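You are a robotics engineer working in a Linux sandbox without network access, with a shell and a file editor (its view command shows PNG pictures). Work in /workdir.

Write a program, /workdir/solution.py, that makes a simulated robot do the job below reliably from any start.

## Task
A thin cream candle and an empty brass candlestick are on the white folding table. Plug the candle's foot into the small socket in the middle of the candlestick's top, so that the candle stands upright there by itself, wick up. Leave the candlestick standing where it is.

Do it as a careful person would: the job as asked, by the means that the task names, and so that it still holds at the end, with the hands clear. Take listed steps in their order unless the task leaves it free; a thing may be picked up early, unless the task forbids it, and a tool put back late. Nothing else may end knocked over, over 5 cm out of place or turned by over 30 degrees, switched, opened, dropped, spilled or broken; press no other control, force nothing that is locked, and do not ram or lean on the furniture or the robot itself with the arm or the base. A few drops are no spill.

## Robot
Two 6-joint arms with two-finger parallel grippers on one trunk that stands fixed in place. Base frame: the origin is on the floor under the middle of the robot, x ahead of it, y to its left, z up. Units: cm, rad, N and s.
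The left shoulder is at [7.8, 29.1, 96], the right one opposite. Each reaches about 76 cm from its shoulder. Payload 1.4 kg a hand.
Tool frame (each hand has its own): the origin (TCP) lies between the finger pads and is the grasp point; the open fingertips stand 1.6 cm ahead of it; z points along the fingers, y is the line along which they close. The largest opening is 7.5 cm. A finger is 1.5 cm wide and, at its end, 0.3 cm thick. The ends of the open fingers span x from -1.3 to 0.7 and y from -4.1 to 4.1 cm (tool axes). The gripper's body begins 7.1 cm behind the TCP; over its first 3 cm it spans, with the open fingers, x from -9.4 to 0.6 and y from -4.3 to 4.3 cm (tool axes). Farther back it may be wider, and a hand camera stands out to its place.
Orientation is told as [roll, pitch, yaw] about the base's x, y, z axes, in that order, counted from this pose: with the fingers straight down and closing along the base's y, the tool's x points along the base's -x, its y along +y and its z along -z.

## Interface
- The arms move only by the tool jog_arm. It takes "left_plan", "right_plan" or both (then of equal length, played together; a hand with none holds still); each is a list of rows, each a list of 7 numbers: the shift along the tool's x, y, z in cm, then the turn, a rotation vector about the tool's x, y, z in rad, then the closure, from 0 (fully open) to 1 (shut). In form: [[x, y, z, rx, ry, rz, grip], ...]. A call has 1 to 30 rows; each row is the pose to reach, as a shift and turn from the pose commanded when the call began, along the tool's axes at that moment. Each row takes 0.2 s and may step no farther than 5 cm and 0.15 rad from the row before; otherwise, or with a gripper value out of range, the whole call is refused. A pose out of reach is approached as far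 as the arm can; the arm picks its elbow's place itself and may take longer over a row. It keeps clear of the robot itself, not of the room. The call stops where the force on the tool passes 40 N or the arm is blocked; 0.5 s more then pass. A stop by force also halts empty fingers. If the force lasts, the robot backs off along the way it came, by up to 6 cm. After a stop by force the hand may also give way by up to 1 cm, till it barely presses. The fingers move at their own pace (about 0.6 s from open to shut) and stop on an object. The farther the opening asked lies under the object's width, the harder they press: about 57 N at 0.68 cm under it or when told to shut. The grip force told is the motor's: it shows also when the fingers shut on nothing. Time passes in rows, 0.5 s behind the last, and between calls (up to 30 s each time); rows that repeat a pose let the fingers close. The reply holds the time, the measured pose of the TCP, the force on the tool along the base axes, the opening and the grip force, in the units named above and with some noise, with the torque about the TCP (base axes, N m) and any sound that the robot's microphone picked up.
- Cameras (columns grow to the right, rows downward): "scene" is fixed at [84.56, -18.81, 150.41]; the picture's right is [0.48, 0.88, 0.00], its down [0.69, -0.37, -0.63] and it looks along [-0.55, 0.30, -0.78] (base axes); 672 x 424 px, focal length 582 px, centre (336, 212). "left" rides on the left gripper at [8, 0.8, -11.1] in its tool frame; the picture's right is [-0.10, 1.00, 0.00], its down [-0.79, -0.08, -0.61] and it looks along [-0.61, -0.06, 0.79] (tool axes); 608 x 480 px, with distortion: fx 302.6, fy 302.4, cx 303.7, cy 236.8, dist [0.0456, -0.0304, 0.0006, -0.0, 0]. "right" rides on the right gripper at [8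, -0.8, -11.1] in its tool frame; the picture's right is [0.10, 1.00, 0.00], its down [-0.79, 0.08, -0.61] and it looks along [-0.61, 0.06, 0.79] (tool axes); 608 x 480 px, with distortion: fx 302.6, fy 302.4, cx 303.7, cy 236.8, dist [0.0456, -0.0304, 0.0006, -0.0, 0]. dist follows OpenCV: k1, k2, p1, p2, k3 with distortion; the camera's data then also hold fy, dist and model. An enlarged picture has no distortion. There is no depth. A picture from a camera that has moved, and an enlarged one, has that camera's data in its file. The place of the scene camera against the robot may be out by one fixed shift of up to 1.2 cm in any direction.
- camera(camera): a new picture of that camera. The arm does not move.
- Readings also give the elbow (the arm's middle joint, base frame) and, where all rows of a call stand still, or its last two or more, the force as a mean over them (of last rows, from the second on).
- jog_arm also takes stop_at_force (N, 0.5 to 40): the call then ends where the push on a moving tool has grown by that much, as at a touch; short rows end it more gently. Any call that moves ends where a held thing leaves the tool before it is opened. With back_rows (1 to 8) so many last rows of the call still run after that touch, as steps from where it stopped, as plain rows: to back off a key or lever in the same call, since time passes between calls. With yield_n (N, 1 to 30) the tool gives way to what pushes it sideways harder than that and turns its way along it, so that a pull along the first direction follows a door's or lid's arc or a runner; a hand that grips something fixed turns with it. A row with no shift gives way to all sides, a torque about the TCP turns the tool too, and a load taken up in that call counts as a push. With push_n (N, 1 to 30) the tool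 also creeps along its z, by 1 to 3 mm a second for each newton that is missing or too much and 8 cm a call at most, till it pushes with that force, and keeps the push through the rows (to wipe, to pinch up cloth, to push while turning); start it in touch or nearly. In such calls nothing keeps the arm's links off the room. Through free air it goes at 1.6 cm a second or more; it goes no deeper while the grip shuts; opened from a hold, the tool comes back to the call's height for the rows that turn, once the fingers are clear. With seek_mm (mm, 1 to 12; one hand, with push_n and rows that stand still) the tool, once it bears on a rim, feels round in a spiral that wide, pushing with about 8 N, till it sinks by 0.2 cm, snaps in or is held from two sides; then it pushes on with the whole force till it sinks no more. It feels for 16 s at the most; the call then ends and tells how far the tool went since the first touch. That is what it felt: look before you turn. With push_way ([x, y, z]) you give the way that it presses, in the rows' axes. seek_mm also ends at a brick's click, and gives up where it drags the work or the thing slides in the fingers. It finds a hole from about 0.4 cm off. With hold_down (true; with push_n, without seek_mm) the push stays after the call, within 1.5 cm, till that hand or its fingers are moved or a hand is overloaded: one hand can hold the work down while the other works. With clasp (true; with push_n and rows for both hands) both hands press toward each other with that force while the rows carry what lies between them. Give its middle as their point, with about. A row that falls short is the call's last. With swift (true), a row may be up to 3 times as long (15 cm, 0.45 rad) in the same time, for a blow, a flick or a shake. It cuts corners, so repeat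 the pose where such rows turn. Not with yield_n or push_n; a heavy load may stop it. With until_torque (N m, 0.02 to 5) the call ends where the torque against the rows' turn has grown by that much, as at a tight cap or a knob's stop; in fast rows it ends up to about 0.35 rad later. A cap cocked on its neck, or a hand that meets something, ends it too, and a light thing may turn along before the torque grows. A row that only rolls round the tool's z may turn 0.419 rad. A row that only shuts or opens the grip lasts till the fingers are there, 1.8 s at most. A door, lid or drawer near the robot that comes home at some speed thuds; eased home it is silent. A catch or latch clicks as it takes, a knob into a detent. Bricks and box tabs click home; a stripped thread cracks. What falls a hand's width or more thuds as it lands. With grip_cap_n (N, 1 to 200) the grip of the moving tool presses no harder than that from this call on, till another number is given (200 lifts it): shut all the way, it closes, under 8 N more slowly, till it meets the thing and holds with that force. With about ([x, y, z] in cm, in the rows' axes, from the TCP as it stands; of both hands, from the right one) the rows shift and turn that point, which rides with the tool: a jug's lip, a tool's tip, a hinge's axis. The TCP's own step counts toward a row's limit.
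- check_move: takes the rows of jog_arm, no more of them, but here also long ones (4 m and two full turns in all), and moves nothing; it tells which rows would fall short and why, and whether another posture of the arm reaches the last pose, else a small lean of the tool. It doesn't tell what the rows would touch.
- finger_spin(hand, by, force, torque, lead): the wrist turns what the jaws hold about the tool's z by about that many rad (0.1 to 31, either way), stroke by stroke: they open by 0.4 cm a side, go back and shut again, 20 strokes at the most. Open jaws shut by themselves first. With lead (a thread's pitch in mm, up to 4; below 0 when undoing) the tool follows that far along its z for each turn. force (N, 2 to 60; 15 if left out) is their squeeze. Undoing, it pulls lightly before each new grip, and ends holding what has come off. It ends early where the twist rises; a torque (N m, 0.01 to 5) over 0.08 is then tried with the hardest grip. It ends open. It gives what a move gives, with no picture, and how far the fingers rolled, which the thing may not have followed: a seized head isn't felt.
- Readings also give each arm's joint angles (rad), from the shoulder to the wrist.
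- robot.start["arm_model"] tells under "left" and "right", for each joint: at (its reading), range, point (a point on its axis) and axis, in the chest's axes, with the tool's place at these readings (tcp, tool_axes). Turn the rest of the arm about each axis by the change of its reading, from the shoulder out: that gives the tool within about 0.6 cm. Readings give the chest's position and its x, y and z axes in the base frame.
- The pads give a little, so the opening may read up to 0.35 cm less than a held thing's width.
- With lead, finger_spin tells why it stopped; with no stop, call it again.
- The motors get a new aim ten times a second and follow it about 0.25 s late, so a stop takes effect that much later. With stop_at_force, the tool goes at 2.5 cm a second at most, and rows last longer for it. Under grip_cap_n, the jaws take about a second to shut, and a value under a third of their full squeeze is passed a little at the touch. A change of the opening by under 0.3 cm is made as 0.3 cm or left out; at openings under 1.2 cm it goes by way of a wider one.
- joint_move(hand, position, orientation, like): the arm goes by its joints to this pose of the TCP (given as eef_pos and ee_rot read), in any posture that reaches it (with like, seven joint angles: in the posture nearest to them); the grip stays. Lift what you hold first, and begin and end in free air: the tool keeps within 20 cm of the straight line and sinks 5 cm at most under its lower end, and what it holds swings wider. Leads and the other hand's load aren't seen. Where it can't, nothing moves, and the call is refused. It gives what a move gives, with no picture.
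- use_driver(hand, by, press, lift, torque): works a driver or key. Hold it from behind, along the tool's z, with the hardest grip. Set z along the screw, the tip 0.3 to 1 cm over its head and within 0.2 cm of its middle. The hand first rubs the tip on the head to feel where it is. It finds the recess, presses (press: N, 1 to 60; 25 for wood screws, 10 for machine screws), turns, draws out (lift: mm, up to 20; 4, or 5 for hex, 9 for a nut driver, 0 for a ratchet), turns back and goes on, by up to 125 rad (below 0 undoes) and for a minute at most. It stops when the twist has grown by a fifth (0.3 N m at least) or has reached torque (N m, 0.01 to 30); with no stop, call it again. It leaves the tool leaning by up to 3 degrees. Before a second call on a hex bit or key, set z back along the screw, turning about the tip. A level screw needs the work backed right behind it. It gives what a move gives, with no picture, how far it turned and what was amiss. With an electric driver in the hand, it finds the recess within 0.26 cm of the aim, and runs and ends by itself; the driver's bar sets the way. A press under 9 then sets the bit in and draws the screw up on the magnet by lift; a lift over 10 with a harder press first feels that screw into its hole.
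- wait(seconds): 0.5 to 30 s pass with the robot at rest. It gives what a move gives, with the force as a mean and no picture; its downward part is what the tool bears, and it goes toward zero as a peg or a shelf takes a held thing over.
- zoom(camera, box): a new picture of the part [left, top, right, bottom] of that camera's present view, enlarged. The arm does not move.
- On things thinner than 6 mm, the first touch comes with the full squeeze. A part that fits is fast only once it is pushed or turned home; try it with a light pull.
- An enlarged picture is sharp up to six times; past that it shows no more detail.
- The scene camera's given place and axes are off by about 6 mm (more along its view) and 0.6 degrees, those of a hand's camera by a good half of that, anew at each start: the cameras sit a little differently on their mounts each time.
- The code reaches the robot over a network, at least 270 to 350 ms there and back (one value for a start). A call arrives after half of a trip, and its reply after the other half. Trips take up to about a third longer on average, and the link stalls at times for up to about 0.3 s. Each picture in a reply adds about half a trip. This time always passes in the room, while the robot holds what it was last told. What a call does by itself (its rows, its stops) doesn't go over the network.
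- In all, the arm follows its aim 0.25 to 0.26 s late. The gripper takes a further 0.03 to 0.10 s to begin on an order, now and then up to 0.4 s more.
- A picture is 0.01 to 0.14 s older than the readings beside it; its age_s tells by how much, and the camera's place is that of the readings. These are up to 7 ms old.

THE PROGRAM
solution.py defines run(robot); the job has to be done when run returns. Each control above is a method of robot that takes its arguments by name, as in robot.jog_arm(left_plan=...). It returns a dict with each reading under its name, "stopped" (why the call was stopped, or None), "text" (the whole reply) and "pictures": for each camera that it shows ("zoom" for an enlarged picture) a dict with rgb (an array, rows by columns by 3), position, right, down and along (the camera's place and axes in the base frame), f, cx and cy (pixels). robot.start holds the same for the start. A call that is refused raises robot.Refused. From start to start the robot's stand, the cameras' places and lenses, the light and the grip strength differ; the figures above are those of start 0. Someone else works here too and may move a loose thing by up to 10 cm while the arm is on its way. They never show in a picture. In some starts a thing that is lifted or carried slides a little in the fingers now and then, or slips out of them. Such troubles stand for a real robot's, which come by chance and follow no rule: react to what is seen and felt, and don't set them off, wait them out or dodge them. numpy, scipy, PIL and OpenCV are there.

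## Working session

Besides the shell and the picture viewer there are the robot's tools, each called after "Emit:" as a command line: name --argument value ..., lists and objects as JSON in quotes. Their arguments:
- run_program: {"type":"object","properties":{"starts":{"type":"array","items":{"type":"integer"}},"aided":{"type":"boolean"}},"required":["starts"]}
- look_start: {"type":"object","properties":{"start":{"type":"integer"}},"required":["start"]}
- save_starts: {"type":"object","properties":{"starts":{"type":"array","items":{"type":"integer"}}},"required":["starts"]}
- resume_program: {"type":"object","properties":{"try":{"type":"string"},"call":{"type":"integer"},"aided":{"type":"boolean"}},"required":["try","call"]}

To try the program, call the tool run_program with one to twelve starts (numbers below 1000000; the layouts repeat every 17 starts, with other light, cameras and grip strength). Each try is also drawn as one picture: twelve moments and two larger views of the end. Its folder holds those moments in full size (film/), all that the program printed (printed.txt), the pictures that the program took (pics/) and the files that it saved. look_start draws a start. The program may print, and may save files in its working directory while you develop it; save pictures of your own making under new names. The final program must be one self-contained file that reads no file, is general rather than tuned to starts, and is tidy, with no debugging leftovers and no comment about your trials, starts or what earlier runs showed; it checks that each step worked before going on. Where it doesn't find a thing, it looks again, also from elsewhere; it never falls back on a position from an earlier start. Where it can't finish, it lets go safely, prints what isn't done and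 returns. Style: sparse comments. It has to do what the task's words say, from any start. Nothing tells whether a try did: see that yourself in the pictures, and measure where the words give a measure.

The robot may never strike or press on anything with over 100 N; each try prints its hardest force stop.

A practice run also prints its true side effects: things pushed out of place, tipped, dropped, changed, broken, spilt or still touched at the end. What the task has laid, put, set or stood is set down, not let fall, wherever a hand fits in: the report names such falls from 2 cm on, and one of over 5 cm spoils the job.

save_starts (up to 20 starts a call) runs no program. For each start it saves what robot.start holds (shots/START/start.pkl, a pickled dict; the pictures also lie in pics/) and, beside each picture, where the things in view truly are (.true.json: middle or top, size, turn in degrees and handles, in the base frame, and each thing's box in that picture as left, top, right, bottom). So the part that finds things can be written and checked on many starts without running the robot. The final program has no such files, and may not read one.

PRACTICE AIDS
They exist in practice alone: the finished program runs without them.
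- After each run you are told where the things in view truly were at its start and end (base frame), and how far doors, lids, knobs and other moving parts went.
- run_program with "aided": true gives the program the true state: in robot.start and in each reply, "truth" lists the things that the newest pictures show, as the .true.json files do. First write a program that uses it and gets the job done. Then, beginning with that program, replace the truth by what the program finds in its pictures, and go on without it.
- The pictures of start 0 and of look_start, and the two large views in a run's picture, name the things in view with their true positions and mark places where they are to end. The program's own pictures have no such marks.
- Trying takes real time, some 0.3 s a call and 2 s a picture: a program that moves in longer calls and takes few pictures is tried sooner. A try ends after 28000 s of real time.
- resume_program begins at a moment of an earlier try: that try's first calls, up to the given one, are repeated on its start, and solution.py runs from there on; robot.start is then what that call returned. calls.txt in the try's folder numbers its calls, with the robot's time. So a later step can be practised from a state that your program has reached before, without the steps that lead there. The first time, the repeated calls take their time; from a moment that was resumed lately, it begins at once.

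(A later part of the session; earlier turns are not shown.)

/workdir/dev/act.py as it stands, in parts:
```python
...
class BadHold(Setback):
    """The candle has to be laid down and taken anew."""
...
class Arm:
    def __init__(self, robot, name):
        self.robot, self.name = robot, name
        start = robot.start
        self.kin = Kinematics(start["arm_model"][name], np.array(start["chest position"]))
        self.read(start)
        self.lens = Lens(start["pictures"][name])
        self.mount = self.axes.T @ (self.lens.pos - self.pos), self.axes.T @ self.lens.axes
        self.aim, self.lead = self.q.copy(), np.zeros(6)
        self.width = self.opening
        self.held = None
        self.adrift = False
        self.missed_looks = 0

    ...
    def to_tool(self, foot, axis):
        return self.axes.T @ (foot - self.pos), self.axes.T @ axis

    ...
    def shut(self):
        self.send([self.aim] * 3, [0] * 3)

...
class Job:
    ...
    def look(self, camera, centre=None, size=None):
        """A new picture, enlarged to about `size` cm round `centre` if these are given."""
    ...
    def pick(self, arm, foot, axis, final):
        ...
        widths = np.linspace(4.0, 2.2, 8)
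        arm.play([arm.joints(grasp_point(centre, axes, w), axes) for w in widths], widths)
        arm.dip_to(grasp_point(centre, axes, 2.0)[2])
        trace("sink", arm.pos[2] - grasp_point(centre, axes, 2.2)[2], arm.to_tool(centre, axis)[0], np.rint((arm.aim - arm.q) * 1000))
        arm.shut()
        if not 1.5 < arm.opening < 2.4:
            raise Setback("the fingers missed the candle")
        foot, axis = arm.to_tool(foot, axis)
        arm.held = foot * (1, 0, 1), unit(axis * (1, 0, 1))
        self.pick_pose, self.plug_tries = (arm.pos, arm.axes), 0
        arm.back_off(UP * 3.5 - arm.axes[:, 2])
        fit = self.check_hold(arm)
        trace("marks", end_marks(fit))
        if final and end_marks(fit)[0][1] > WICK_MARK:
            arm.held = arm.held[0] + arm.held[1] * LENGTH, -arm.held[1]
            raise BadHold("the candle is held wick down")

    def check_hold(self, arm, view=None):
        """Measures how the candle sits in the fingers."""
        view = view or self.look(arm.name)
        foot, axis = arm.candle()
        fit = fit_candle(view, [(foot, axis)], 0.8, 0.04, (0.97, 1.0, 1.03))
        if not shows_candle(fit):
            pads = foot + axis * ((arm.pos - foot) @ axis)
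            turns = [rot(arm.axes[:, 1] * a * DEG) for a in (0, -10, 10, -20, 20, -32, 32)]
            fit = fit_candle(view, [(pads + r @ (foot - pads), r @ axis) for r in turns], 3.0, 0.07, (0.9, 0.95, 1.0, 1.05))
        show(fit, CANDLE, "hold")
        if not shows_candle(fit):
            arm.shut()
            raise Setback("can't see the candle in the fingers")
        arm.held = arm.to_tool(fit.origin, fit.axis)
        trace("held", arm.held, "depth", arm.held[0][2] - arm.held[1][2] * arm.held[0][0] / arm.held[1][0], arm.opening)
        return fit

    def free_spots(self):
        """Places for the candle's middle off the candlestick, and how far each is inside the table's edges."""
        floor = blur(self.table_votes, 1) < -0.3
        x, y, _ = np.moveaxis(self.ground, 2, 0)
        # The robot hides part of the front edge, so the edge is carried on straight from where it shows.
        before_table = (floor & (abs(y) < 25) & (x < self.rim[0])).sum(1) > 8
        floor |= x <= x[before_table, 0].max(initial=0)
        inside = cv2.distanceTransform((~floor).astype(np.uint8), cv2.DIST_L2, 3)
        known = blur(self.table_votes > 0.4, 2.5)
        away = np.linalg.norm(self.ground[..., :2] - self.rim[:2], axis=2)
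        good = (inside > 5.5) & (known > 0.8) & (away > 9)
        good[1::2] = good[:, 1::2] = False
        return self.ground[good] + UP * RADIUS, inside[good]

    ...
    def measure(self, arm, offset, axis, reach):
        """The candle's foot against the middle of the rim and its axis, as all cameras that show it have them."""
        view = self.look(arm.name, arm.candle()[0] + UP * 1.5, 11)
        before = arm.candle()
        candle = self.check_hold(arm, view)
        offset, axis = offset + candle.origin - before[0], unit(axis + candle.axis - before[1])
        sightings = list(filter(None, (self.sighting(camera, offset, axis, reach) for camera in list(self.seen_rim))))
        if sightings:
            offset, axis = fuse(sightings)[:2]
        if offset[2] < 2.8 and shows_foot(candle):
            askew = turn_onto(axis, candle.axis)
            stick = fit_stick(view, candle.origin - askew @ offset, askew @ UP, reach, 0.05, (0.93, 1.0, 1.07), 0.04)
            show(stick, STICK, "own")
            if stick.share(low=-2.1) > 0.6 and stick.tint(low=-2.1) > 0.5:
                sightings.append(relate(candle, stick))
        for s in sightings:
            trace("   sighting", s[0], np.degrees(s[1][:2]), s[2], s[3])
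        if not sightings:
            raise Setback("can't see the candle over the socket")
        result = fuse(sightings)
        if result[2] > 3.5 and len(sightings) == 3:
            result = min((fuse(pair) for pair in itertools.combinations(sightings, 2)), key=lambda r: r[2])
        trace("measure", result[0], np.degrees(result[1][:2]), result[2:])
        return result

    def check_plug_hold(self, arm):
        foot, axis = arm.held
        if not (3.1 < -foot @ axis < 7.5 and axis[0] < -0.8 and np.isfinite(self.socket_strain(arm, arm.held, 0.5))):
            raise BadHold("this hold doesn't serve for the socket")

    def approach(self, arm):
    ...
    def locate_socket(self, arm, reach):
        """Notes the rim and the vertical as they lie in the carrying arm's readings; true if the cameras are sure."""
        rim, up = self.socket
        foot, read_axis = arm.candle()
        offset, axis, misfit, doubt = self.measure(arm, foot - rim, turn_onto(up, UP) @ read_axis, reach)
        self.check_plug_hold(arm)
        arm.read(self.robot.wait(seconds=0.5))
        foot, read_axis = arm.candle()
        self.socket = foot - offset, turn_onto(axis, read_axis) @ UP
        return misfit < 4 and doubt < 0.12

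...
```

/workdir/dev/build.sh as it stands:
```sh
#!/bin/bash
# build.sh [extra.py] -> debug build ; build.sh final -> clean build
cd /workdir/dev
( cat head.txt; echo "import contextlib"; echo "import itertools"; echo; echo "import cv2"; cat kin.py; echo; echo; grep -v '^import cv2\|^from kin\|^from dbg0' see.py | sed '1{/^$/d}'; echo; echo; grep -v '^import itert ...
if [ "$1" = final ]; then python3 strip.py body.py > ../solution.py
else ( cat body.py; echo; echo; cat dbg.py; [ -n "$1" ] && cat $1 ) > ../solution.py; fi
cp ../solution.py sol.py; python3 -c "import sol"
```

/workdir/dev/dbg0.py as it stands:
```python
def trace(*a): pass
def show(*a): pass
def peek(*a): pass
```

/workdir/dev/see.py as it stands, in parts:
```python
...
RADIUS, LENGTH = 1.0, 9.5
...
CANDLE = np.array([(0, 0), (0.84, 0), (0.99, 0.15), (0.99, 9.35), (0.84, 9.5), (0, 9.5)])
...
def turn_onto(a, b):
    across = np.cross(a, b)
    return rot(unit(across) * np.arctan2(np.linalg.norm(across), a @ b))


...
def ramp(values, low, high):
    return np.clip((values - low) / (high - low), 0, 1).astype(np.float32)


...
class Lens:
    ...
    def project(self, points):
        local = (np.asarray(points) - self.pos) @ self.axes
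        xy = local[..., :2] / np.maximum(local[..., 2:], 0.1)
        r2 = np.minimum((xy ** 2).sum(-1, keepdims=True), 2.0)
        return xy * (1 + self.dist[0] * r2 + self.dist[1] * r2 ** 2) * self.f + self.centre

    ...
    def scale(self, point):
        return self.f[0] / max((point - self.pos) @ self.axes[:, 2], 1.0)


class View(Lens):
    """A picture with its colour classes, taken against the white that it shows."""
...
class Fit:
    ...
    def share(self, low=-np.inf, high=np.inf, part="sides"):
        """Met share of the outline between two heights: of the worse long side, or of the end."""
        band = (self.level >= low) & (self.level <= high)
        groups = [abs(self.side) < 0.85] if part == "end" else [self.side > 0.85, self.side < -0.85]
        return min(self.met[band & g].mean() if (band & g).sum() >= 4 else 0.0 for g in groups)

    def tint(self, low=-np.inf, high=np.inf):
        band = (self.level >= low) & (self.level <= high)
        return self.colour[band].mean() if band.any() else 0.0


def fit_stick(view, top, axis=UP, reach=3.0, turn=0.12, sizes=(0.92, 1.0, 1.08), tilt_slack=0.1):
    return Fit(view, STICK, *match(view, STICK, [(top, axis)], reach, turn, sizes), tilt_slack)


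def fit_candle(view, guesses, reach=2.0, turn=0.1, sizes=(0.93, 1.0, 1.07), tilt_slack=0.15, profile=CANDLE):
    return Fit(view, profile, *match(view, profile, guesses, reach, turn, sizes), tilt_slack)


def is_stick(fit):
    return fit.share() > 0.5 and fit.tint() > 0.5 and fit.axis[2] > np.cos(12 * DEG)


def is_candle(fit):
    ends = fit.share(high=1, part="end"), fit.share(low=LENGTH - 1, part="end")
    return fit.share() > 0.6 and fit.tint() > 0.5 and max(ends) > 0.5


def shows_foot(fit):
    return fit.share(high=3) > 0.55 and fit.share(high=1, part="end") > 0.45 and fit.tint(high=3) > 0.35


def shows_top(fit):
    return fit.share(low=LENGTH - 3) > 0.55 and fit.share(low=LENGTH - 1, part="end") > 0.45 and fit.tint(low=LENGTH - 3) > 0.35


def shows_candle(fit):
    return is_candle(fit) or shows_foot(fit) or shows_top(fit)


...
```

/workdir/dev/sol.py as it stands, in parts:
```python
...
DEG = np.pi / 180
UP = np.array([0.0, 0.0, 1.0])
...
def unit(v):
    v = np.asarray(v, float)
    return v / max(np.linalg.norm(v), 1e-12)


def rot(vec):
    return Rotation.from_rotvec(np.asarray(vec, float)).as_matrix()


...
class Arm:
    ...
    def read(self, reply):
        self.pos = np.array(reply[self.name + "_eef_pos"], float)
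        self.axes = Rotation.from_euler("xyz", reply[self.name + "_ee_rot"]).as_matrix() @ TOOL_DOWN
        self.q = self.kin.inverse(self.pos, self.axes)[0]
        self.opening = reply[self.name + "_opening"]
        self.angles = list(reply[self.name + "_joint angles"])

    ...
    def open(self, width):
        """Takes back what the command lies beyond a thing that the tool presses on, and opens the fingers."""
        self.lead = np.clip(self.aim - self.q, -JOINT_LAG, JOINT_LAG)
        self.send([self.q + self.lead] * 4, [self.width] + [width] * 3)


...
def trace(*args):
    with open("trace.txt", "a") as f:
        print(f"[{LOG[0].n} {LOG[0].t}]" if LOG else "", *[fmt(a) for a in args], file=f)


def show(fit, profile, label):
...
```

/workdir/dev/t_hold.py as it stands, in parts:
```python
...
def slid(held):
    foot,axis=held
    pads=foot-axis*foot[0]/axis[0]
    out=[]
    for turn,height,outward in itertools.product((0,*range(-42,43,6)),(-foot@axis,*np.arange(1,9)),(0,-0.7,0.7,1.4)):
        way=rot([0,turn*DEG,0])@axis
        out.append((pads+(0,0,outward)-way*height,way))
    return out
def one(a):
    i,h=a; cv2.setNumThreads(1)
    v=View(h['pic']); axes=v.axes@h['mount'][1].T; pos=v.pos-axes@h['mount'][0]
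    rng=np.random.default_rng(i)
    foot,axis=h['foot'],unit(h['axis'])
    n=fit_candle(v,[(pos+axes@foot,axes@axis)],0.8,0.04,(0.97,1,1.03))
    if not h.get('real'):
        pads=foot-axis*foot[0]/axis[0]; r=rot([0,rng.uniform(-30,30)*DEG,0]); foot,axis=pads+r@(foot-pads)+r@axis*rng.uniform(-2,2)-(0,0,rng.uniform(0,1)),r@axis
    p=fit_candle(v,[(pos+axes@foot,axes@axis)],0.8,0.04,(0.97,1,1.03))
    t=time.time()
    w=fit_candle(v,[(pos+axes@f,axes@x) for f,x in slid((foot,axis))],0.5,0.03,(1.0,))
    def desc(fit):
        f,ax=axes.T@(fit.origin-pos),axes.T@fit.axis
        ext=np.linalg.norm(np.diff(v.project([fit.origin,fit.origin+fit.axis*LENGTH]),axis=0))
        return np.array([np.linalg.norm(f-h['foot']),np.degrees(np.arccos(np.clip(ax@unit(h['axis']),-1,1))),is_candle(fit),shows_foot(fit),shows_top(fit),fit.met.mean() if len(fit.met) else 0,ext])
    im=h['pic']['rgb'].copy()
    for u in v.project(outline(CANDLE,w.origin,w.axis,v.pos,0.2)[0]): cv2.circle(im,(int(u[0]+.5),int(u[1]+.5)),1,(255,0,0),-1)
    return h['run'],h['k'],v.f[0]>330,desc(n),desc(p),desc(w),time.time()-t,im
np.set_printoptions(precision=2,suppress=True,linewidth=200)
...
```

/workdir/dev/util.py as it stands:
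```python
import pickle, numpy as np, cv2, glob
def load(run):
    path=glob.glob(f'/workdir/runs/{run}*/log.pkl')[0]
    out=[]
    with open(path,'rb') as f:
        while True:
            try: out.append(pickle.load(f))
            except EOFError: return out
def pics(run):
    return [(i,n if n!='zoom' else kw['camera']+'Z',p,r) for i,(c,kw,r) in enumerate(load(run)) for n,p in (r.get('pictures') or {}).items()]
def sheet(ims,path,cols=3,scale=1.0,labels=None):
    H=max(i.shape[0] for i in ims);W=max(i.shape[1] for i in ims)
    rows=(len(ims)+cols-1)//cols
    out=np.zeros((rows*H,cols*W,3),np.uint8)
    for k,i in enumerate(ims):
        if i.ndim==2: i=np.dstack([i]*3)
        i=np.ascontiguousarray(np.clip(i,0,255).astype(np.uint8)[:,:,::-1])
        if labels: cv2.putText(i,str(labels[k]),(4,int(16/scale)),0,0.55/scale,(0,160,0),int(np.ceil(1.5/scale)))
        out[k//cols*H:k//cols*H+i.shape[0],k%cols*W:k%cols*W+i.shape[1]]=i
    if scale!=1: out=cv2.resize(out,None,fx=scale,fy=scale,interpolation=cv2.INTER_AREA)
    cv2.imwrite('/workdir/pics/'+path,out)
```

View /workdir/pics/a.png

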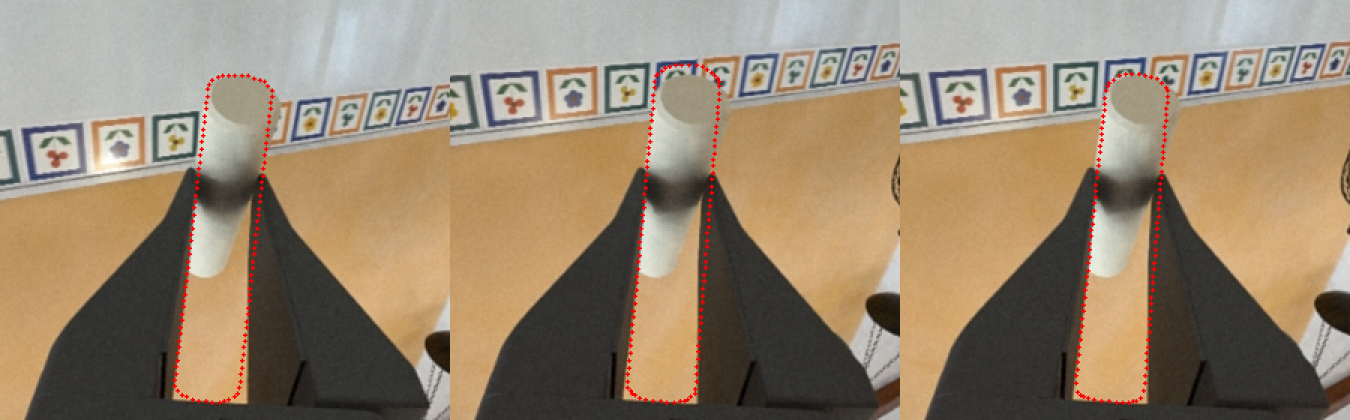

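```bash
cd /workdir/dev; cp see_v2.py see.py; python3 - <<'E'
s=open('see.py').read()
s=s.replace('''def is_stick(fit):''','''def cream_cover(view, poses):
    """For each (foot, axis): the cream-coloured area that the candle's silhouette covers, less the other area."""
    gain = view.cream - 0.5 * ramp(view.light, 0.1, 0.5) - 0.1
    angles = np.linspace(0, 2 * np.pi, 12, endpoint=False)
    circle = RADIUS * np.column_stack([np.cos(angles), np.sin(angles)])
    sums = []
    for foot, axis in poses:
        ring = foot + circle @ np.linalg.svd(axis[None])[2][1:]
        uv = np.clip(view.project(np.vstack([ring, ring + axis * LENGTH])), 0, view.size - 1)
        (u, v), (width, height) = uv.min(0).astype(int), np.ptp(uv.astype(int), axis=0) + 1
        mask = cv2.fillConvexPoly(np.zeros((height, width), np.uint8), cv2.convexHull(np.rint(uv - (u, v)).astype(np.int32)), 1)
        sums.append((gain[v:v + height, u:u + width] * mask).sum())
    return np.array(sums)


def is_stick(fit):''')
open('see.py','w').write(s)
s=open('t_hold.py').read()
s=s.replace("itertools.product((0,*range(-42,43,6)),(-foot@axis,*np.arange(1,9)),(0,-0.7,0.7,1.4))","itertools.product(range(-44,45,4),np.arange(0.6,9,0.35),np.arange(-1,2.1,0.5))")
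s=s.replace("    w=fit_candle(v,[(pos+axes@f,axes@x) for f,x in slid((foot,axis))],0.5,0.03,(1.0,))","""    G=[(pos+axes@f,axes@x) for f,x in slid((foot,axis))]; sc=cream_cover(v,G)
    w=fit_candle(v,[G[k] for k in np.argsort(-sc)[:30]],0.4,0.03,(1.0,))""")
s=s.replace("Pool(4)","Pool(2)")
open('t_hold.py','w').write(s)
E
timeout 560 python3 t_hold.py
```

```text
('80', '041_right', np.False_, array([  0.29,   1.03,   0.  ,   0.  ,   0.  ,   0.48, 161.77]), array([  0.29,   1.03,   0.  ,   0.  ,   0.  ,   0.48, 161.77]), array([  0.83,  24.52,   0.  ,   0.  ,   0.  ,   0.58, 107.81]), 0.5601990222930908)
('80', '061_right', np.False_, array([  0.52,   0.83,   0.  ,   0.  ,   0.  ,   0.48, 159.41]), array([  0.52,   0.83,   0.  ,   0.  ,   0.  ,   0.48, 159.41]), array([  0.71,  24.42,   0.  ,   0.  ,   0.  ,   0.55, 107.52]), 0.5419571399688721)
('80', '101_right', np.False_, array([  0.5 ,   1.37,   0.  ,   0.  ,   0.  ,   0.56, 167.81]), array([  0.5 ,   1.37,   0.  ,   0.  ,   0.  ,   0.56, 167.81]), array([  0.67,  23.82,   0.  ,   0.  ,   0.  ,   0.56, 108.64]), 0.5962591171264648)
zoom 0 132 narrow flags [0.81 0.98 0.58 0.77] time 0.5215876156633551
 wide err pct [[ 0.01  1.5   2.08  3.15]
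 [ 0.27 35.93 41.39 49.46]]
 perturbed narrow: wrong&accepted 26 wrong&both 1
zoom 1 49 narrow flags [0.71 0.98 0.12 0.78] time 0.5377390092732955
 wide err pct [[ 0.01  0.76  0.97  2.91]
 [ 0.37 35.36 46.25 48.23]]
 perturbed narrow: wrong&accepted 2 wrong&both 0
```

View /workdir/pics/a.png

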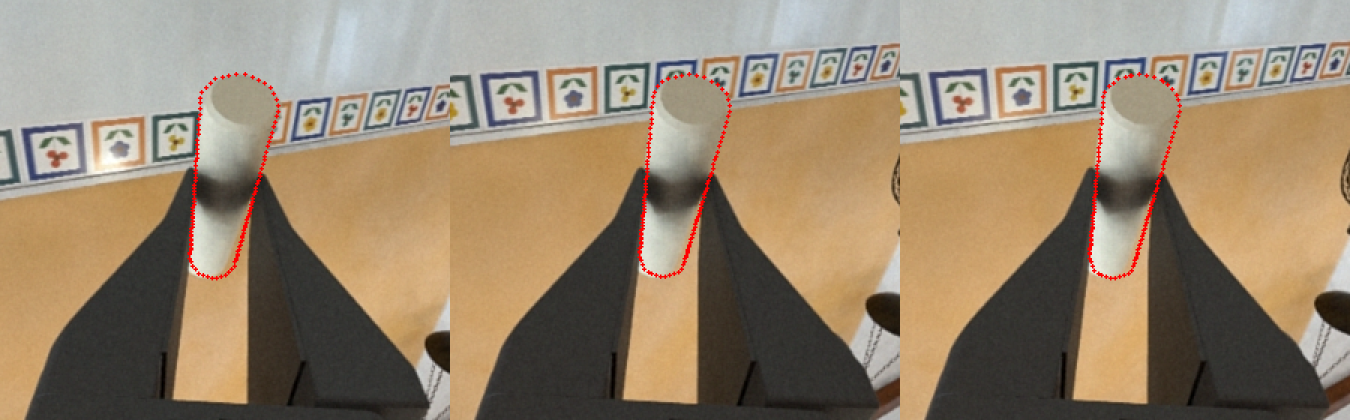

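```bash
cd /workdir/dev; python3 - <<'E'
import pickle
from util import *
np.set_printoptions(precision=2,suppress=True,linewidth=200)
R=pickle.load(open('t_hold.pkl','rb'))
B=[r for r in R[3:] if not r[2] and (r[5][0]>0.7 or r[5][1]>8)]
print(len(B))
for r in B[:24:2]: print(r[0],r[1],r[3][2:],r[5])
im=cv2.imread('/workdir/runs/033_start80/pics/041_right.png')[:,:,::-1]
sheet([r[7][80:360,200:420] for r in B[:24:2]][:11]+[cv2.resize(im[170:296,250:349],(220,280),interpolation=cv2.INTER_CUBIC)],'a.png',cols=6,scale=1.1)
E
```

```text
30
021_start25 28 [  1.     1.     1.     0.79 184.38] [  1.47  32.83   0.     0.     0.     0.53 115.65]
022_start36 55 [  1.     1.     1.     0.8  134.87] [ 0.55 19.6   0.    0.    0.    0.64 89.36]
023_start42 25 [  1.     1.     1.     0.82 178.94] [  1.95  37.53   0.     0.     0.     0.59 103.38]
024_start27 82 [  1.     1.     0.     0.78 153.97] [ 0.85 26.29  0.    0.    0.    0.67 91.98]
024_start46 27 [  1.     1.     0.     0.82 192.47] [  1.97  41.84   0.     0.     0.     0.54 118.61]
024_start53 88 [  1.     1.     0.     0.74 158.41] [  0.8   21.41   0.     0.     0.     0.6  111.06]
025_start56 35 [  1.     1.     0.     0.76 176.55] [ 2.02 49.46  0.    0.    0.    0.36 70.83]
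025_start60 47 [  1.     1.     0.     0.84 195.11] [  2.15  39.67   0.     0.     0.     0.65 119.51]
025_start62 90 [  1.     1.     0.     0.79 170.88] [ 3.15 48.13  0.    0.    0.    0.61 63.93]
025_start63 73 [  1.     1.     0.     0.83 152.92] [ 0.66 23.7   0.    0.    0.    0.64 97.87]
025_start64 105 [  1.    1.    1.    0.8 155.2] [ 0.81 25.58  0.    0.    0.    0.65 95.43]
031_start1058 35 [  1.     1.     1.     0.8  177.56] [ 1.09 38.22  0.    0.    0.    0.52 95.46]
```

View /workdir/pics/a.png

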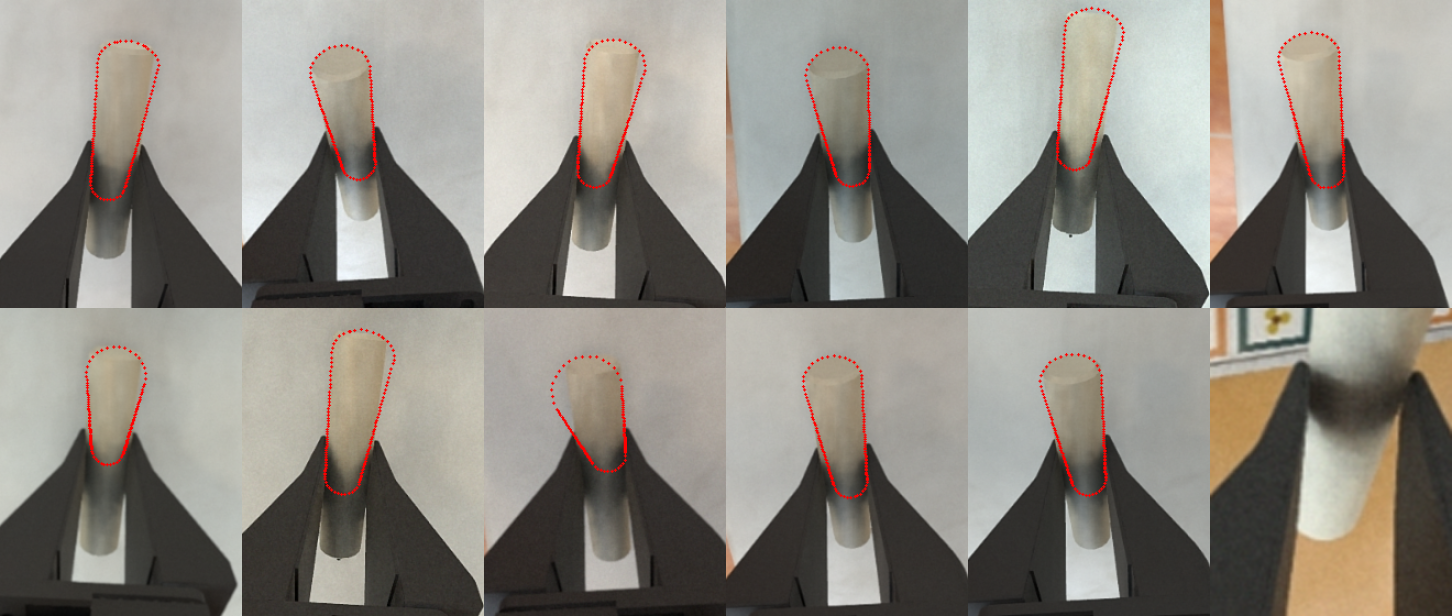

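```bash
cd /workdir/dev; python3 - <<'E'
s=open('t_hold.py').read()
a=s.index("    G=[(pos+axes@f"); b=s.index("    def desc(fit)")
s=s[:a]+'''    G=[(pos+axes@f,axes@x) for f,x in slid((foot,axis))]; sc=cream_cover(v,G).reshape(15,-1)
    C=[p]+[fit_candle(v,[G[k*sc.shape[1]+row.argmax()]],0.7,0.07,(0.94,1.0,1.06)) for k,row in enumerate(sc)]
    cov=cream_cover(v,[(c.origin,c.axis) for c in C])/v.scale(pos)**2
    w=C[int(np.argmax([c.met.mean()+0.03*k for c,k in zip(C,cov)]))]
'''+s[b:]
s=s.replace("range(-44,45,4)","range(-42,43,6)")
s=s.replace("time.time()-t,im","time.time()-t,im,np.array([[*desc(c),k,c.share(),c.share(high=1,part='end'),c.share(low=8.5,part='end')] for c,k in zip(C,cov)])")
open('t_hold.py','w').write(s)
E
timeout 570 python3 t_hold.py; python3 - <<'E'
import pickle,numpy as np
np.set_printoptions(precision=2,suppress=True,linewidth=200)
R=pickle.load(open('/workdir/dev/t_hold.pkl','rb'))
print(R[0][8])
for lam in (0,0.01,0.02,0.03,0.05,0.08):
  for e in (0,0.1,0.2):
    pick=[r[8][np.argmax(r[8][:,5]+lam*r[8][:,7]+e*(r[8][:,9]+r[8][:,10]))] for r in R]
    bad=[(p[0]>0.7 or p[1]>8) for p,r in zip(pick[3:],R[3:]) if not r[2]]
    print(lam,e,sum(bad),len(bad),[p[1].round() for p in pick[:3]])
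print('oracle',sum(not ((r[8][:,0]<0.7)&(r[8][:,1]<8)).any() for r in R[3:] if not r[2]))
E
```

```text
('80', '041_right', np.False_, array([  0.29,   1.03,   0.  ,   0.  ,   0.  ,   0.48, 161.77]), array([  0.29,   1.03,   0.  ,   0.  ,   0.  ,   0.48, 161.77]), array([ 2.07, 37.81,  0.  ,  0.  ,  0.  ,  0.68, 78.48]), 1.908381700515747)
('80', '061_right', np.False_, array([  0.52,   0.83,   0.  ,   0.  ,   0.  ,   0.48, 159.41]), array([  0.52,   0.83,   0.  ,   0.  ,   0.  ,   0.48, 159.41]), array([ 0.96, 32.75,  1.  ,  1.  ,  0.  ,  0.8 , 88.08]), 1.9556026458740234)
('80', '101_right', np.False_, array([  0.5 ,   1.37,   0.  ,   0.  ,   0.  ,   0.56, 167.81]), array([  0.5 ,   1.37,   0.  ,   0.  ,   0.  ,   0.56, 167.81]), array([ 0.88, 31.79,  1.  ,  1.  ,  0.  ,  0.76, 90.05]), 1.9565644264221191)
zoom 0 132 narrow flags [0.81 0.98 0.58 0.77] time 1.8166267402244336
 wide err pct [[ 0.03  0.21  2.38  4.  ]
 [ 0.3   4.8  48.48 68.97]]
 perturbed narrow: wrong&accepted 26 wrong&both 1
zoom 1 49 narrow flags [0.71 0.98 0.12 0.78] time 0.9681921345846993
 wide err pct [[ 0.03  0.69  2.85  3.3 ]
 [ 0.84 15.34 61.34 65.27]]
 perturbed narrow: wrong&accepted 2 wrong&both 0
[[  0.29   1.03   0.     0.     0.     0.48 161.77  -0.61   0.28   0.67   0.27]
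 [  6.07  44.44   0.     0.     1.     0.54 176.07  -1.19   0.45   0.17   0.71]
 [  3.93  37.04   0.     0.     0.     0.52 183.78  -1.38   0.37   0.33   0.67]
 [  3.33  31.31   0.     0.     0.     0.53 184.81  -1.36   0.43   0.5    0.3 ]
 [  3.05  28.58   0.     0.     0.     0.54 184.54  -1.3    0.4    0.61   0.31]
 [  2.12  19.07   0.     0.     0.     0.48 180.43  -1.16   0.46   0.35   0.11]
 [  3.87   9.89   0.     0.     0.     0.42 151.38   0.71   0.21   0.47   0.33]
 [  3.36   5.88   0.     0.     0.     0.47 148.35   0.82   0.29   0.43   0.44]
 [  2.82   7.41   0.     0.     0.     0.44 128.39   1.72   0.33   0.89   0.4 ]
 [  2.21   9.84   0.     0.     0.     0.49 125.77   1.47   0.23   0.21   0.4 ]
 [  1.74  15.61   0.     0.     0.     0.47 116.27   1.79   0.2    0.24   0.27]
 [  0.74  21.11   0.     0.     0.     0.59 111.26   2.27   0.21   0.58   0.87]
 [  0.82  24.64   0.     1.     0.     0.63 108.3    2.14   0.27   1.     0.87]
 [  1.15  28.71   0.     1.     0.     0.64  98.75   1.89   0.44   0.82   0.07]
 [  2.07  37.81   0.     0.     0.     0.68  78.48   1.85   0.58   0.73   0.2 ]
 [  2.64  40.19   0.     0.     0.     0.61  74.25   1.56   0.5    0.4    0.2 ]]
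0 0 19 132 [np.float64(38.0), np.float64(33.0), np.float64(32.0)]
0 0.1 13 132 [np.float64(25.0), np.float64(33.0), np.float64(32.0)]
0 0.2 5 132 [np.float64(25.0), np.float64(33.0), np.float64(32.0)]
0.01 0 18 132 [np.float64(38.0), np.float64(33.0), np.float64(32.0)]
0.01 0.1 11 132 [np.float64(25.0), np.float64(33.0), np.float64(32.0)]
0.01 0.2 5 132 [np.float64(25.0), np.float64(33.0), np.float64(32.0)]
0.02 0 15 132 [np.float64(38.0), np.float64(33.0), np.float64(32.0)]
0.02 0.1 8 132 [np.float64(25.0), np.float64(33.0), np.float64(32.0)]
0.02 0.2 5 132 [np.float64(25.0), np.float64(33.0), np.float64(32.0)]
0.03 0 13 132 [np.float64(38.0), np.float64(33.0), np.float64(32.0)]
0.03 0.1 5 132 [np.float64(25.0), np.float64(33.0), np.float64(32.0)]
0.03 0.2 5 132 [np.float64(25.0), np.float64(33.0), np.float64(32.0)]
0.05 0 9 132 [np.float64(38.0), np.float64(33.0), np.float64(32.0)]
0.05 0.1 5 132 [np.float64(25.0), np.float64(33.0), np.float64(32.0)]
0.05 0.2 5 132 [np.float64(25.0), np.float64(33.0), np.float64(32.0)]
0.08 0 8 132 [np.float64(38.0), np.float64(33.0), np.float64(32.0)]
0.08 0.1 5 132 [np.float64(25.0), np.float64(33.0), np.float64(32.0)]
0.08 0.2 5 132 [np.float64(25.0), np.float64(33.0), np.float64(32.0)]
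oracle 2
```

View /workdir/pics/a.png

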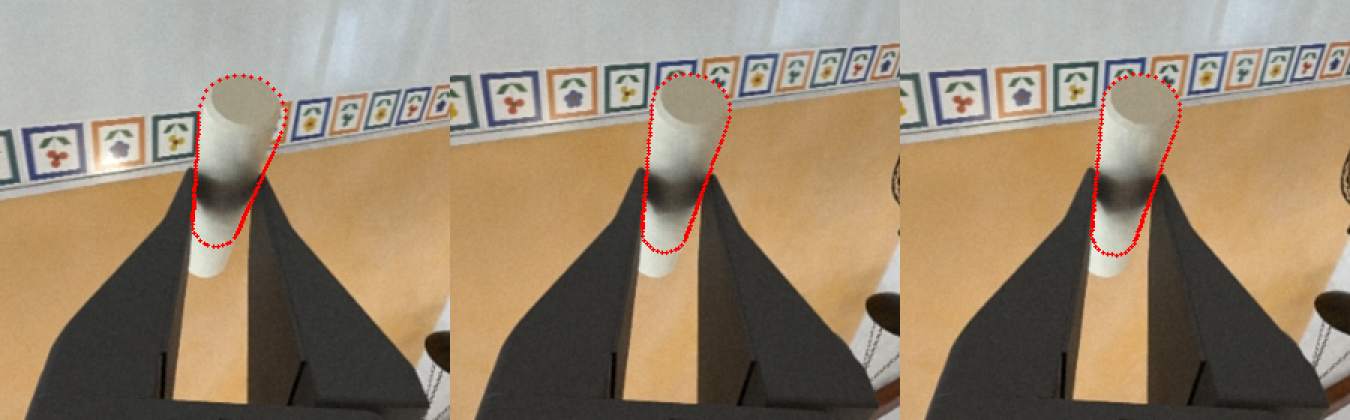

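```bash
cd /workdir/dev; python3 - <<'E'
s=open('see.py').read()
s=s.replace('''def is_stick(fit):''','''def refit_held(fit, pads, axis, tool):
    """The best of this fit and those of a candle that has turned about the pads, slid along itself or slid outward."""
    view, fits = fit.view, [fit]
    for turn in range(-42, 43, 6):
        way = rot(tool[:, 1] * turn * DEG) @ axis
        poses = [(pads + tool[:, 2] * outward - way * height, way)
                 for height in np.arange(0.6, 9, 0.35) for outward in np.arange(-1, 2.1, 0.5)]
        fits.append(fit_candle(view, [poses[cream_cover(view, poses).argmax()]], 0.7, 0.07, (0.94, 1.0, 1.06)))
    scores = 0.03 * cream_cover(view, [(f.origin, f.axis) for f in fits]) / view.scale(pads) ** 2
    scores += [f.met.sum() / max(len(f.met), 1) + 0.2 * sum(f.ends()) + 0.1 * (f is fit) for f in fits]
    return fits[scores.argmax()]


def is_stick(fit):''')
s=s.replace('''    def tint(self, low''','''    def ends(self):
        return self.share(high=1, part="end"), self.share(low=LENGTH - 1, part="end")

    def tint(self, low''')
s=s.replace('''    ends = fit.share(high=1, part="end"), fit.share(low=LENGTH - 1, part="end")
    return fit.share() > 0.6 and fit.tint() > 0.5 and max(ends) > 0.5''','''    return fit.share() > 0.6 and fit.tint() > 0.5 and max(fit.ends()) > 0.5''')
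s=s.replace('fit.share(high=1, part="end") > 0.45','fit.ends()[0] > 0.45').replace('fit.share(low=LENGTH - 1, part="end") > 0.45','fit.ends()[1] > 0.45')
open('see.py','w').write(s)

s=open('act.py').read()
a=s.index("    def check_hold(self"); b=s.index("    def free_spots")
s=s[:a]+'''    def check_hold(self, arm, close=False):
        """Measures how the candle sits in the fingers; a close look at its foot will do as long as it hasn't slid."""
        view = self.look(arm.name, arm.candle()[0] + UP * 1.5, 11) if close else self.look(arm.name)
        foot, axis = arm.candle()
        fit = fit_candle(view, [(foot, axis)], 0.8, 0.04, (0.97, 1.0, 1.03))
        if not close:
            fit = refit_held(fit, foot + axis * ((arm.pos - foot) @ axis), axis, arm.axes)
        show(fit, CANDLE, "hold")
        if close and not (shows_foot(fit) and np.linalg.norm(fit.origin - foot) < 0.6 and fit.axis @ axis > np.cos(7 * DEG)):
            return self.check_hold(arm)
        if fit.tint() > 0.35:
            arm.held = arm.to_tool(fit.origin, fit.axis)
        trace("held", arm.held, "depth", arm.held[0][2] - arm.held[1][2] * arm.held[0][0] / arm.held[1][0], arm.opening)
        if not shows_candle(fit):
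            arm.shut()
            raise BadHold("can't see how the candle sits in the fingers")
        return fit

'''+s[b:]
s=s.replace('''        view = self.look(arm.name, arm.candle()[0] + UP * 1.5, 11)
        before = arm.candle()
        candle = self.check_hold(arm, view)
        offset, axis = offset + candle.origin - before[0], unit(axis + candle.axis - before[1])
''','''        before = arm.held
        candle = self.check_hold(arm, close=True)
        self.check_plug_hold(arm)
        offset, axis = offset + arm.axes @ (arm.held[0] - before[0]), unit(axis + arm.axes @ (arm.held[1] - before[1]))
''')
s=s.replace("stick = fit_stick(view, candle.origin - askew @ offset","stick = fit_stick(candle.view, candle.origin - askew @ offset")
s=s.replace('''        offset, axis, misfit, doubt = self.measure(arm, foot - rim, turn_onto(up, UP) @ read_axis, reach)
        self.check_plug_hold(arm)
''','''        offset, axis, misfit, doubt = self.measure(arm, foot - rim, turn_onto(up, UP) @ read_axis, reach)
''')
s=s.replace('''        foot, axis = arm.held
        if not (3.1''','''        foot, axis = arm.held
        if axis @ arm.taken_axis < np.cos(18 * DEG):
            raise BadHold("the candle has turned in the fingers")
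        if not (3.1''')
s=s.replace('''        arm.held = foot * (1, 0, 1), unit(axis * (1, 0, 1))
''','''        arm.held = foot * (1, 0, 1), unit(axis * (1, 0, 1))
        arm.taken_axis = arm.held[1]
''')
s=s.replace("        self.held = None\n        self.adrift","        self.held = self.taken_axis = None\n        self.adrift")
open('act.py','w').write(s)
E
cat > t_hold2.py <<'E'
from t_hold import *
def two(a):
    i,h=a; cv2.setNumThreads(1)
    v=View(h['pic']); axes=v.axes@h['mount'][1].T; pos=v.pos-axes@h['mount'][0]
    rng=np.random.default_rng(i+7); out=[]
    for pert in (0,1):
        foot,axis=h['foot'],unit(h['axis'])
        if pert and not h.get('real'):
            pads=foot-axis*foot[0]/axis[0]; r=rot([0,rng.uniform(-15,15)*DEG,0]); foot,axis=pads+r@(foot-pads)+r@axis*rng.uniform(-1.2,1.2)-(0,0,rng.uniform(0,.5)),r@axis
        foot,axis=pos+axes@foot,axes@axis
        fit=refit_held(fit_candle(v,[(foot,axis)],0.8,0.04,(0.97,1,1.03)),foot+axis*((pos-foot)@axis),axis,axes)
        f,ax=axes.T@(fit.origin-pos),axes.T@fit.axis
        out+=[np.linalg.norm(f-h['foot']),np.degrees(np.arccos(np.clip(ax@unit(h['axis']),-1,1))),shows_candle(fit)]
    return h['run'],h['k'],np.array(out)
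with Pool(2) as P: R=P.map(two,list(enumerate(X+[h for h in H if h['pic']['f']<330])))
for r in R:
    if r[2][0]>.4 or r[2][1]>5 or r[2][3]>.4 or r[2][4]>5 or not r[2][2] or not r[2][5]: print(r)
print(len(R))
E
timeout 575 python3 t_hold2.py
```

```text
('80', '041_right', array([ 0.82, 24.64,  1.  ,  0.82, 24.64,  1.  ]))
('80', '061_right', array([ 0.96, 32.75,  1.  ,  0.96, 32.75,  1.  ]))
('80', '101_right', array([ 0.88, 31.79,  1.  ,  0.88, 31.79,  1.  ]))
('024_start53', 100, array([0.01, 0.21, 1.  , 1.06, 5.66, 1.  ]))
('025_start57', 27, array([0.77, 6.28, 1.  , 0.82, 6.77, 1.  ]))
('025_start65', 46, array([0.96, 3.81, 1.  , 0.96, 3.68, 1.  ]))
('031_start61', 51, array([ 0.54, 31.93,  0.  ,  0.54, 31.91,  0.  ]))
('032_start66', 75, array([ 0.01,  0.18,  1.  ,  0.32, 27.26,  0.  ]))
('032_start71', 70, array([ 0.78, 28.4 ,  0.  ,  0.01,  0.29,  1.  ]))
135
```

```bash
cd /workdir/dev; python3 - <<'E'
s=open('see.py').read()
s=s.replace('''    scores += [f.met.sum() / max(len(f.met), 1) + 0.2 * sum(f.ends()) + 0.1 * (f is fit) for f in fits]''','''    scores += [f.met.sum() / max(len(f.met), 1) + 0.2 * sum(f.ends()) + 0.2 * shows_candle(f) + 0.1 * (f is fit) for f in fits]''')
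open('see.py','w').write(s)
E
cat > xr80.py <<'E'
_Job = Job
_run = run
def run(robot):
    global Job
    start = pickle.load(open("/workdir/runs/034_start80/log.pkl", "rb"))[2]
    start.pop("truth", None)
    now = robot.wait(seconds=0.5)
    robot.start = start
    def make(r):
        job = _Job(r)
        for arm in job.arms.values():
            arm.read(now); arm.aim = arm.q.copy(); arm.adrift = True
        arm = job.arms["right"]
        arm.held = np.array([4.08, 0.27, 0.78]), np.array([-1.0, 0, 0]); arm.taken_axis = arm.held[1]; arm.width = 0
        arm.lead = np.zeros(6)
        job.wick_way = np.array([0, -1.0, 0])
        return job
    Job = make
    _run(robot)
E
./build.sh xr80.py; timeout 575 python3 t_hold2.py
```

```text
('80', '041_right', array([ 0.82, 24.64,  1.  ,  0.82, 24.64,  1.  ]))
('80', '061_right', array([ 0.96, 32.75,  1.  ,  0.96, 32.75,  1.  ]))
('80', '101_right', array([ 0.88, 31.79,  1.  ,  0.88, 31.79,  1.  ]))
('024_start53', 100, array([0.01, 0.21, 1.  , 1.06, 5.66, 1.  ]))
('025_start57', 27, array([0.77, 6.28, 1.  , 0.82, 6.77, 1.  ]))
('025_start65', 46, array([0.96, 3.81, 1.  , 0.96, 3.68, 1.  ]))
('031_start61', 51, array([ 0.15, 15.61,  1.  ,  0.17, 15.42,  1.  ]))
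135
```

Emit:
resume_program --try "033_start80" --call 32 --aided true

```text
start 80: the program ran to its end; ended at 258 s after 146 calls; force stops 0; side effects: none; picture: runs/038_start80/film.png
truly, at the start (base frame, cm): wax candle middle [65.0, -5.8, 77.0], turned 0.0 degrees; brass candlestick middle [72.0, 8.0, 83.3], turned 0.0 degrees
truly, at the end (base frame, cm): wax candle middle [71.9, 8.0, 93.3], turned -80.0 degrees; brass candlestick middle [71.9, 8.0, 83.3], turned -1.0 degrees
Trying again: the candle has turned in the fingers
Done: the candle stands in the candlestick.
```

```bash
cd /workdir/runs/038_start80; grep -v '  fit\|sighting\|\] right\|\] push\|   top' trace.txt | cut -c1-170 | head -90
```

```text
[3 0.0] held ([3.83 0.38 0.03] [-0.91 -0.04  0.41]) depth 1.76 1.82
[3 0.0] SETBACK the candle has turned in the fingers
[16 74.2] anchor [0. 0. 0. 0. 0. 0.] [ 1.  0.  0. -5. -0.  1.]
[16 74.2] travel left [ 35.66  25.46 103.  ] 3.89 0 (4.50 4.50)
[17 77.5] lay 796 12.58 [54.  3. 77.] [ 0.17  0.98 -0.  ]
[18 82.8] anchor [ -1. -27.  -5.  21.   9.   8.] [-1.  1. -0.  5.  0. -0.]
[18 82.8] travel right [52.85  1.22 83.12] 2.34 0 (4.50 4.50)
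[31 101.0] lower [0.02 0.25 0.53]
[34 107.3] anchor [  -5.   38. -173.  156.  -14.   -9.] [ 1.  0.  6. -4. -0.  0.]
[34 107.3] travel right [ 35.66 -25.44 103.  ] 4.16 0 (4.50 4.50)
[38 111.8] survey [71.79  8.94 90.7 ] ([51.69 -0.73 77.  ] [ 0.23  0.97 -0.  ] True)
[38 111.8] grasp True left 6.88
[38 111.8] travel left [52.35  4.65 85.8 ] 5.75 0 (4.50 4.50)
[42 119.7] hover 4.26 (4.30 0.12 -0.14 1) [51.75 -2.49 77.91] [0.28 0.96 0.03]
[46 126.9] pick 2.60 [51.58 -2.58 78.29] [0.28 0.96 0.02] [ 0.22 -0.16  3.06]
[50 132.1] pick 0.70 [51.53 -2.55 78.21] [0.28 0.96 0.02] [ 0.08 -0.1   1.77]
[62 146.4] sink -1.47 [ 0.03 -0.64 -0.4 ] [  2.  49.  16. -13.   9.   1.]
[63 149.4] sink 0.09 [-0.11 -0.84  1.05] [  6.  52.  15. -48.  30.   8.]
[66 153.4] held ([ 4.53 -0.13  0.38] [-0.99  0.01 -0.14]) depth -0.25 1.86
[66 153.4] marks ((0.10 0.04) (False True))
[66 153.4] watch 11 2.11
[66 153.4] travel left [ 67.3   10.49 100.74] 0.33 1 (4.50 4.50)
[68 163.1] watch 11 5.22
[68 163.1] travel right [61.17 -4.73 96.22] 0.72 0 (4.50 4.50)
[71 167.2] held ([ 4.46 -0.16  0.64] [-0.99  0.01 -0.15]) depth -0.03 1.86
[74 167.2] held ([ 4.54 -0.15  0.34] [-0.99  0.01 -0.12]) depth -0.20 1.86
[76 167.2] measure [-4.1   2.27  3.59] [5.3  0.25] (0.70 0.17)
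[77 175.2] line False [-4.54  1.    0.  ] 3.59 10.31
[80 179.5] held ([ 4.54 -0.15  0.33] [-0.99  0.01 -0.12]) depth -0.24 1.86
[82 179.5] measure [0.2  0.1  2.63] [1.67 9.99] (0.27 0.10)
[83 182.9] line True [0.19 0.3  0.  ] 2.63 0.18
[85 184.6] held ([ 4.54 -0.16  0.33] [-0.99  0.01 -0.12]) depth -0.23 1.86
[87 184.6] measure [0.18 0.19 1.7 ] [1.45 9.81] (0.65 0.05)
[88 188.0] line True [0.14 0.39 0.  ] 1.70 0.36
[90 189.4] held ([ 4.54 -0.15  0.34] [-0.99  0.01 -0.12]) depth -0.23 1.86
[92 189.4] measure [ 0.07 -0.06  1.47] [1.54 9.94] (0.60 0.04)
[93 192.9] line True [0.12 0.12 0.  ] 1.47 0.26
[98 197.3] held ([ 4.53 -0.15  0.34] [-0.99  0.01 -0.12]) depth -0.22 1.86
[100 197.3] measure [-0.14 -0.19  1.07] [2.15 9.95] (0.53 0.04)
[101 200.7] line True [-0.02 -0.08  0.  ] 1.07 0.36
[104 204.0] landed [-0.07 -0.13  0.11]
[108 208.9] RESULT out
[115 217.7] line False [0.02 0.19 0.  ] 1.35 3.69
[117 219.1] held ([ 4.54 -0.16  0.34] [-0.99  0.01 -0.12]) depth -0.22 1.86
[119 219.1] measure [-0.22 -0.51  1.35] [2.15 9.8 ] (0.62 0.04)
[120 222.5] line True [-0.   -0.41  0.  ] 1.35 0.36
[122 224.0] held ([ 4.54 -0.16  0.33] [-0.99  0.01 -0.12]) depth -0.23 1.86
[124 224.0] measure [-0.17 -0.1   1.19] [1.8 9.8] (0.70 0.04)
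[125 227.3] line True [-0.09  0.    0.  ] 1.19 0.07
[128 230.5] landed [-0.18 -0.09  0.18]
[138 239.2] seated (2.21 2.17)
[138 239.2] RESULT True 2.06
[143 246.8] seated (2.29 2.30)
[143 246.8] travel right [ 35.66 -25.44 103.  ] 1.86 0 (4.50 4.50)
[144 253.2] travel left [ 35.66  25.46 103.  ] 1.40 0 (4.50 4.50)
```

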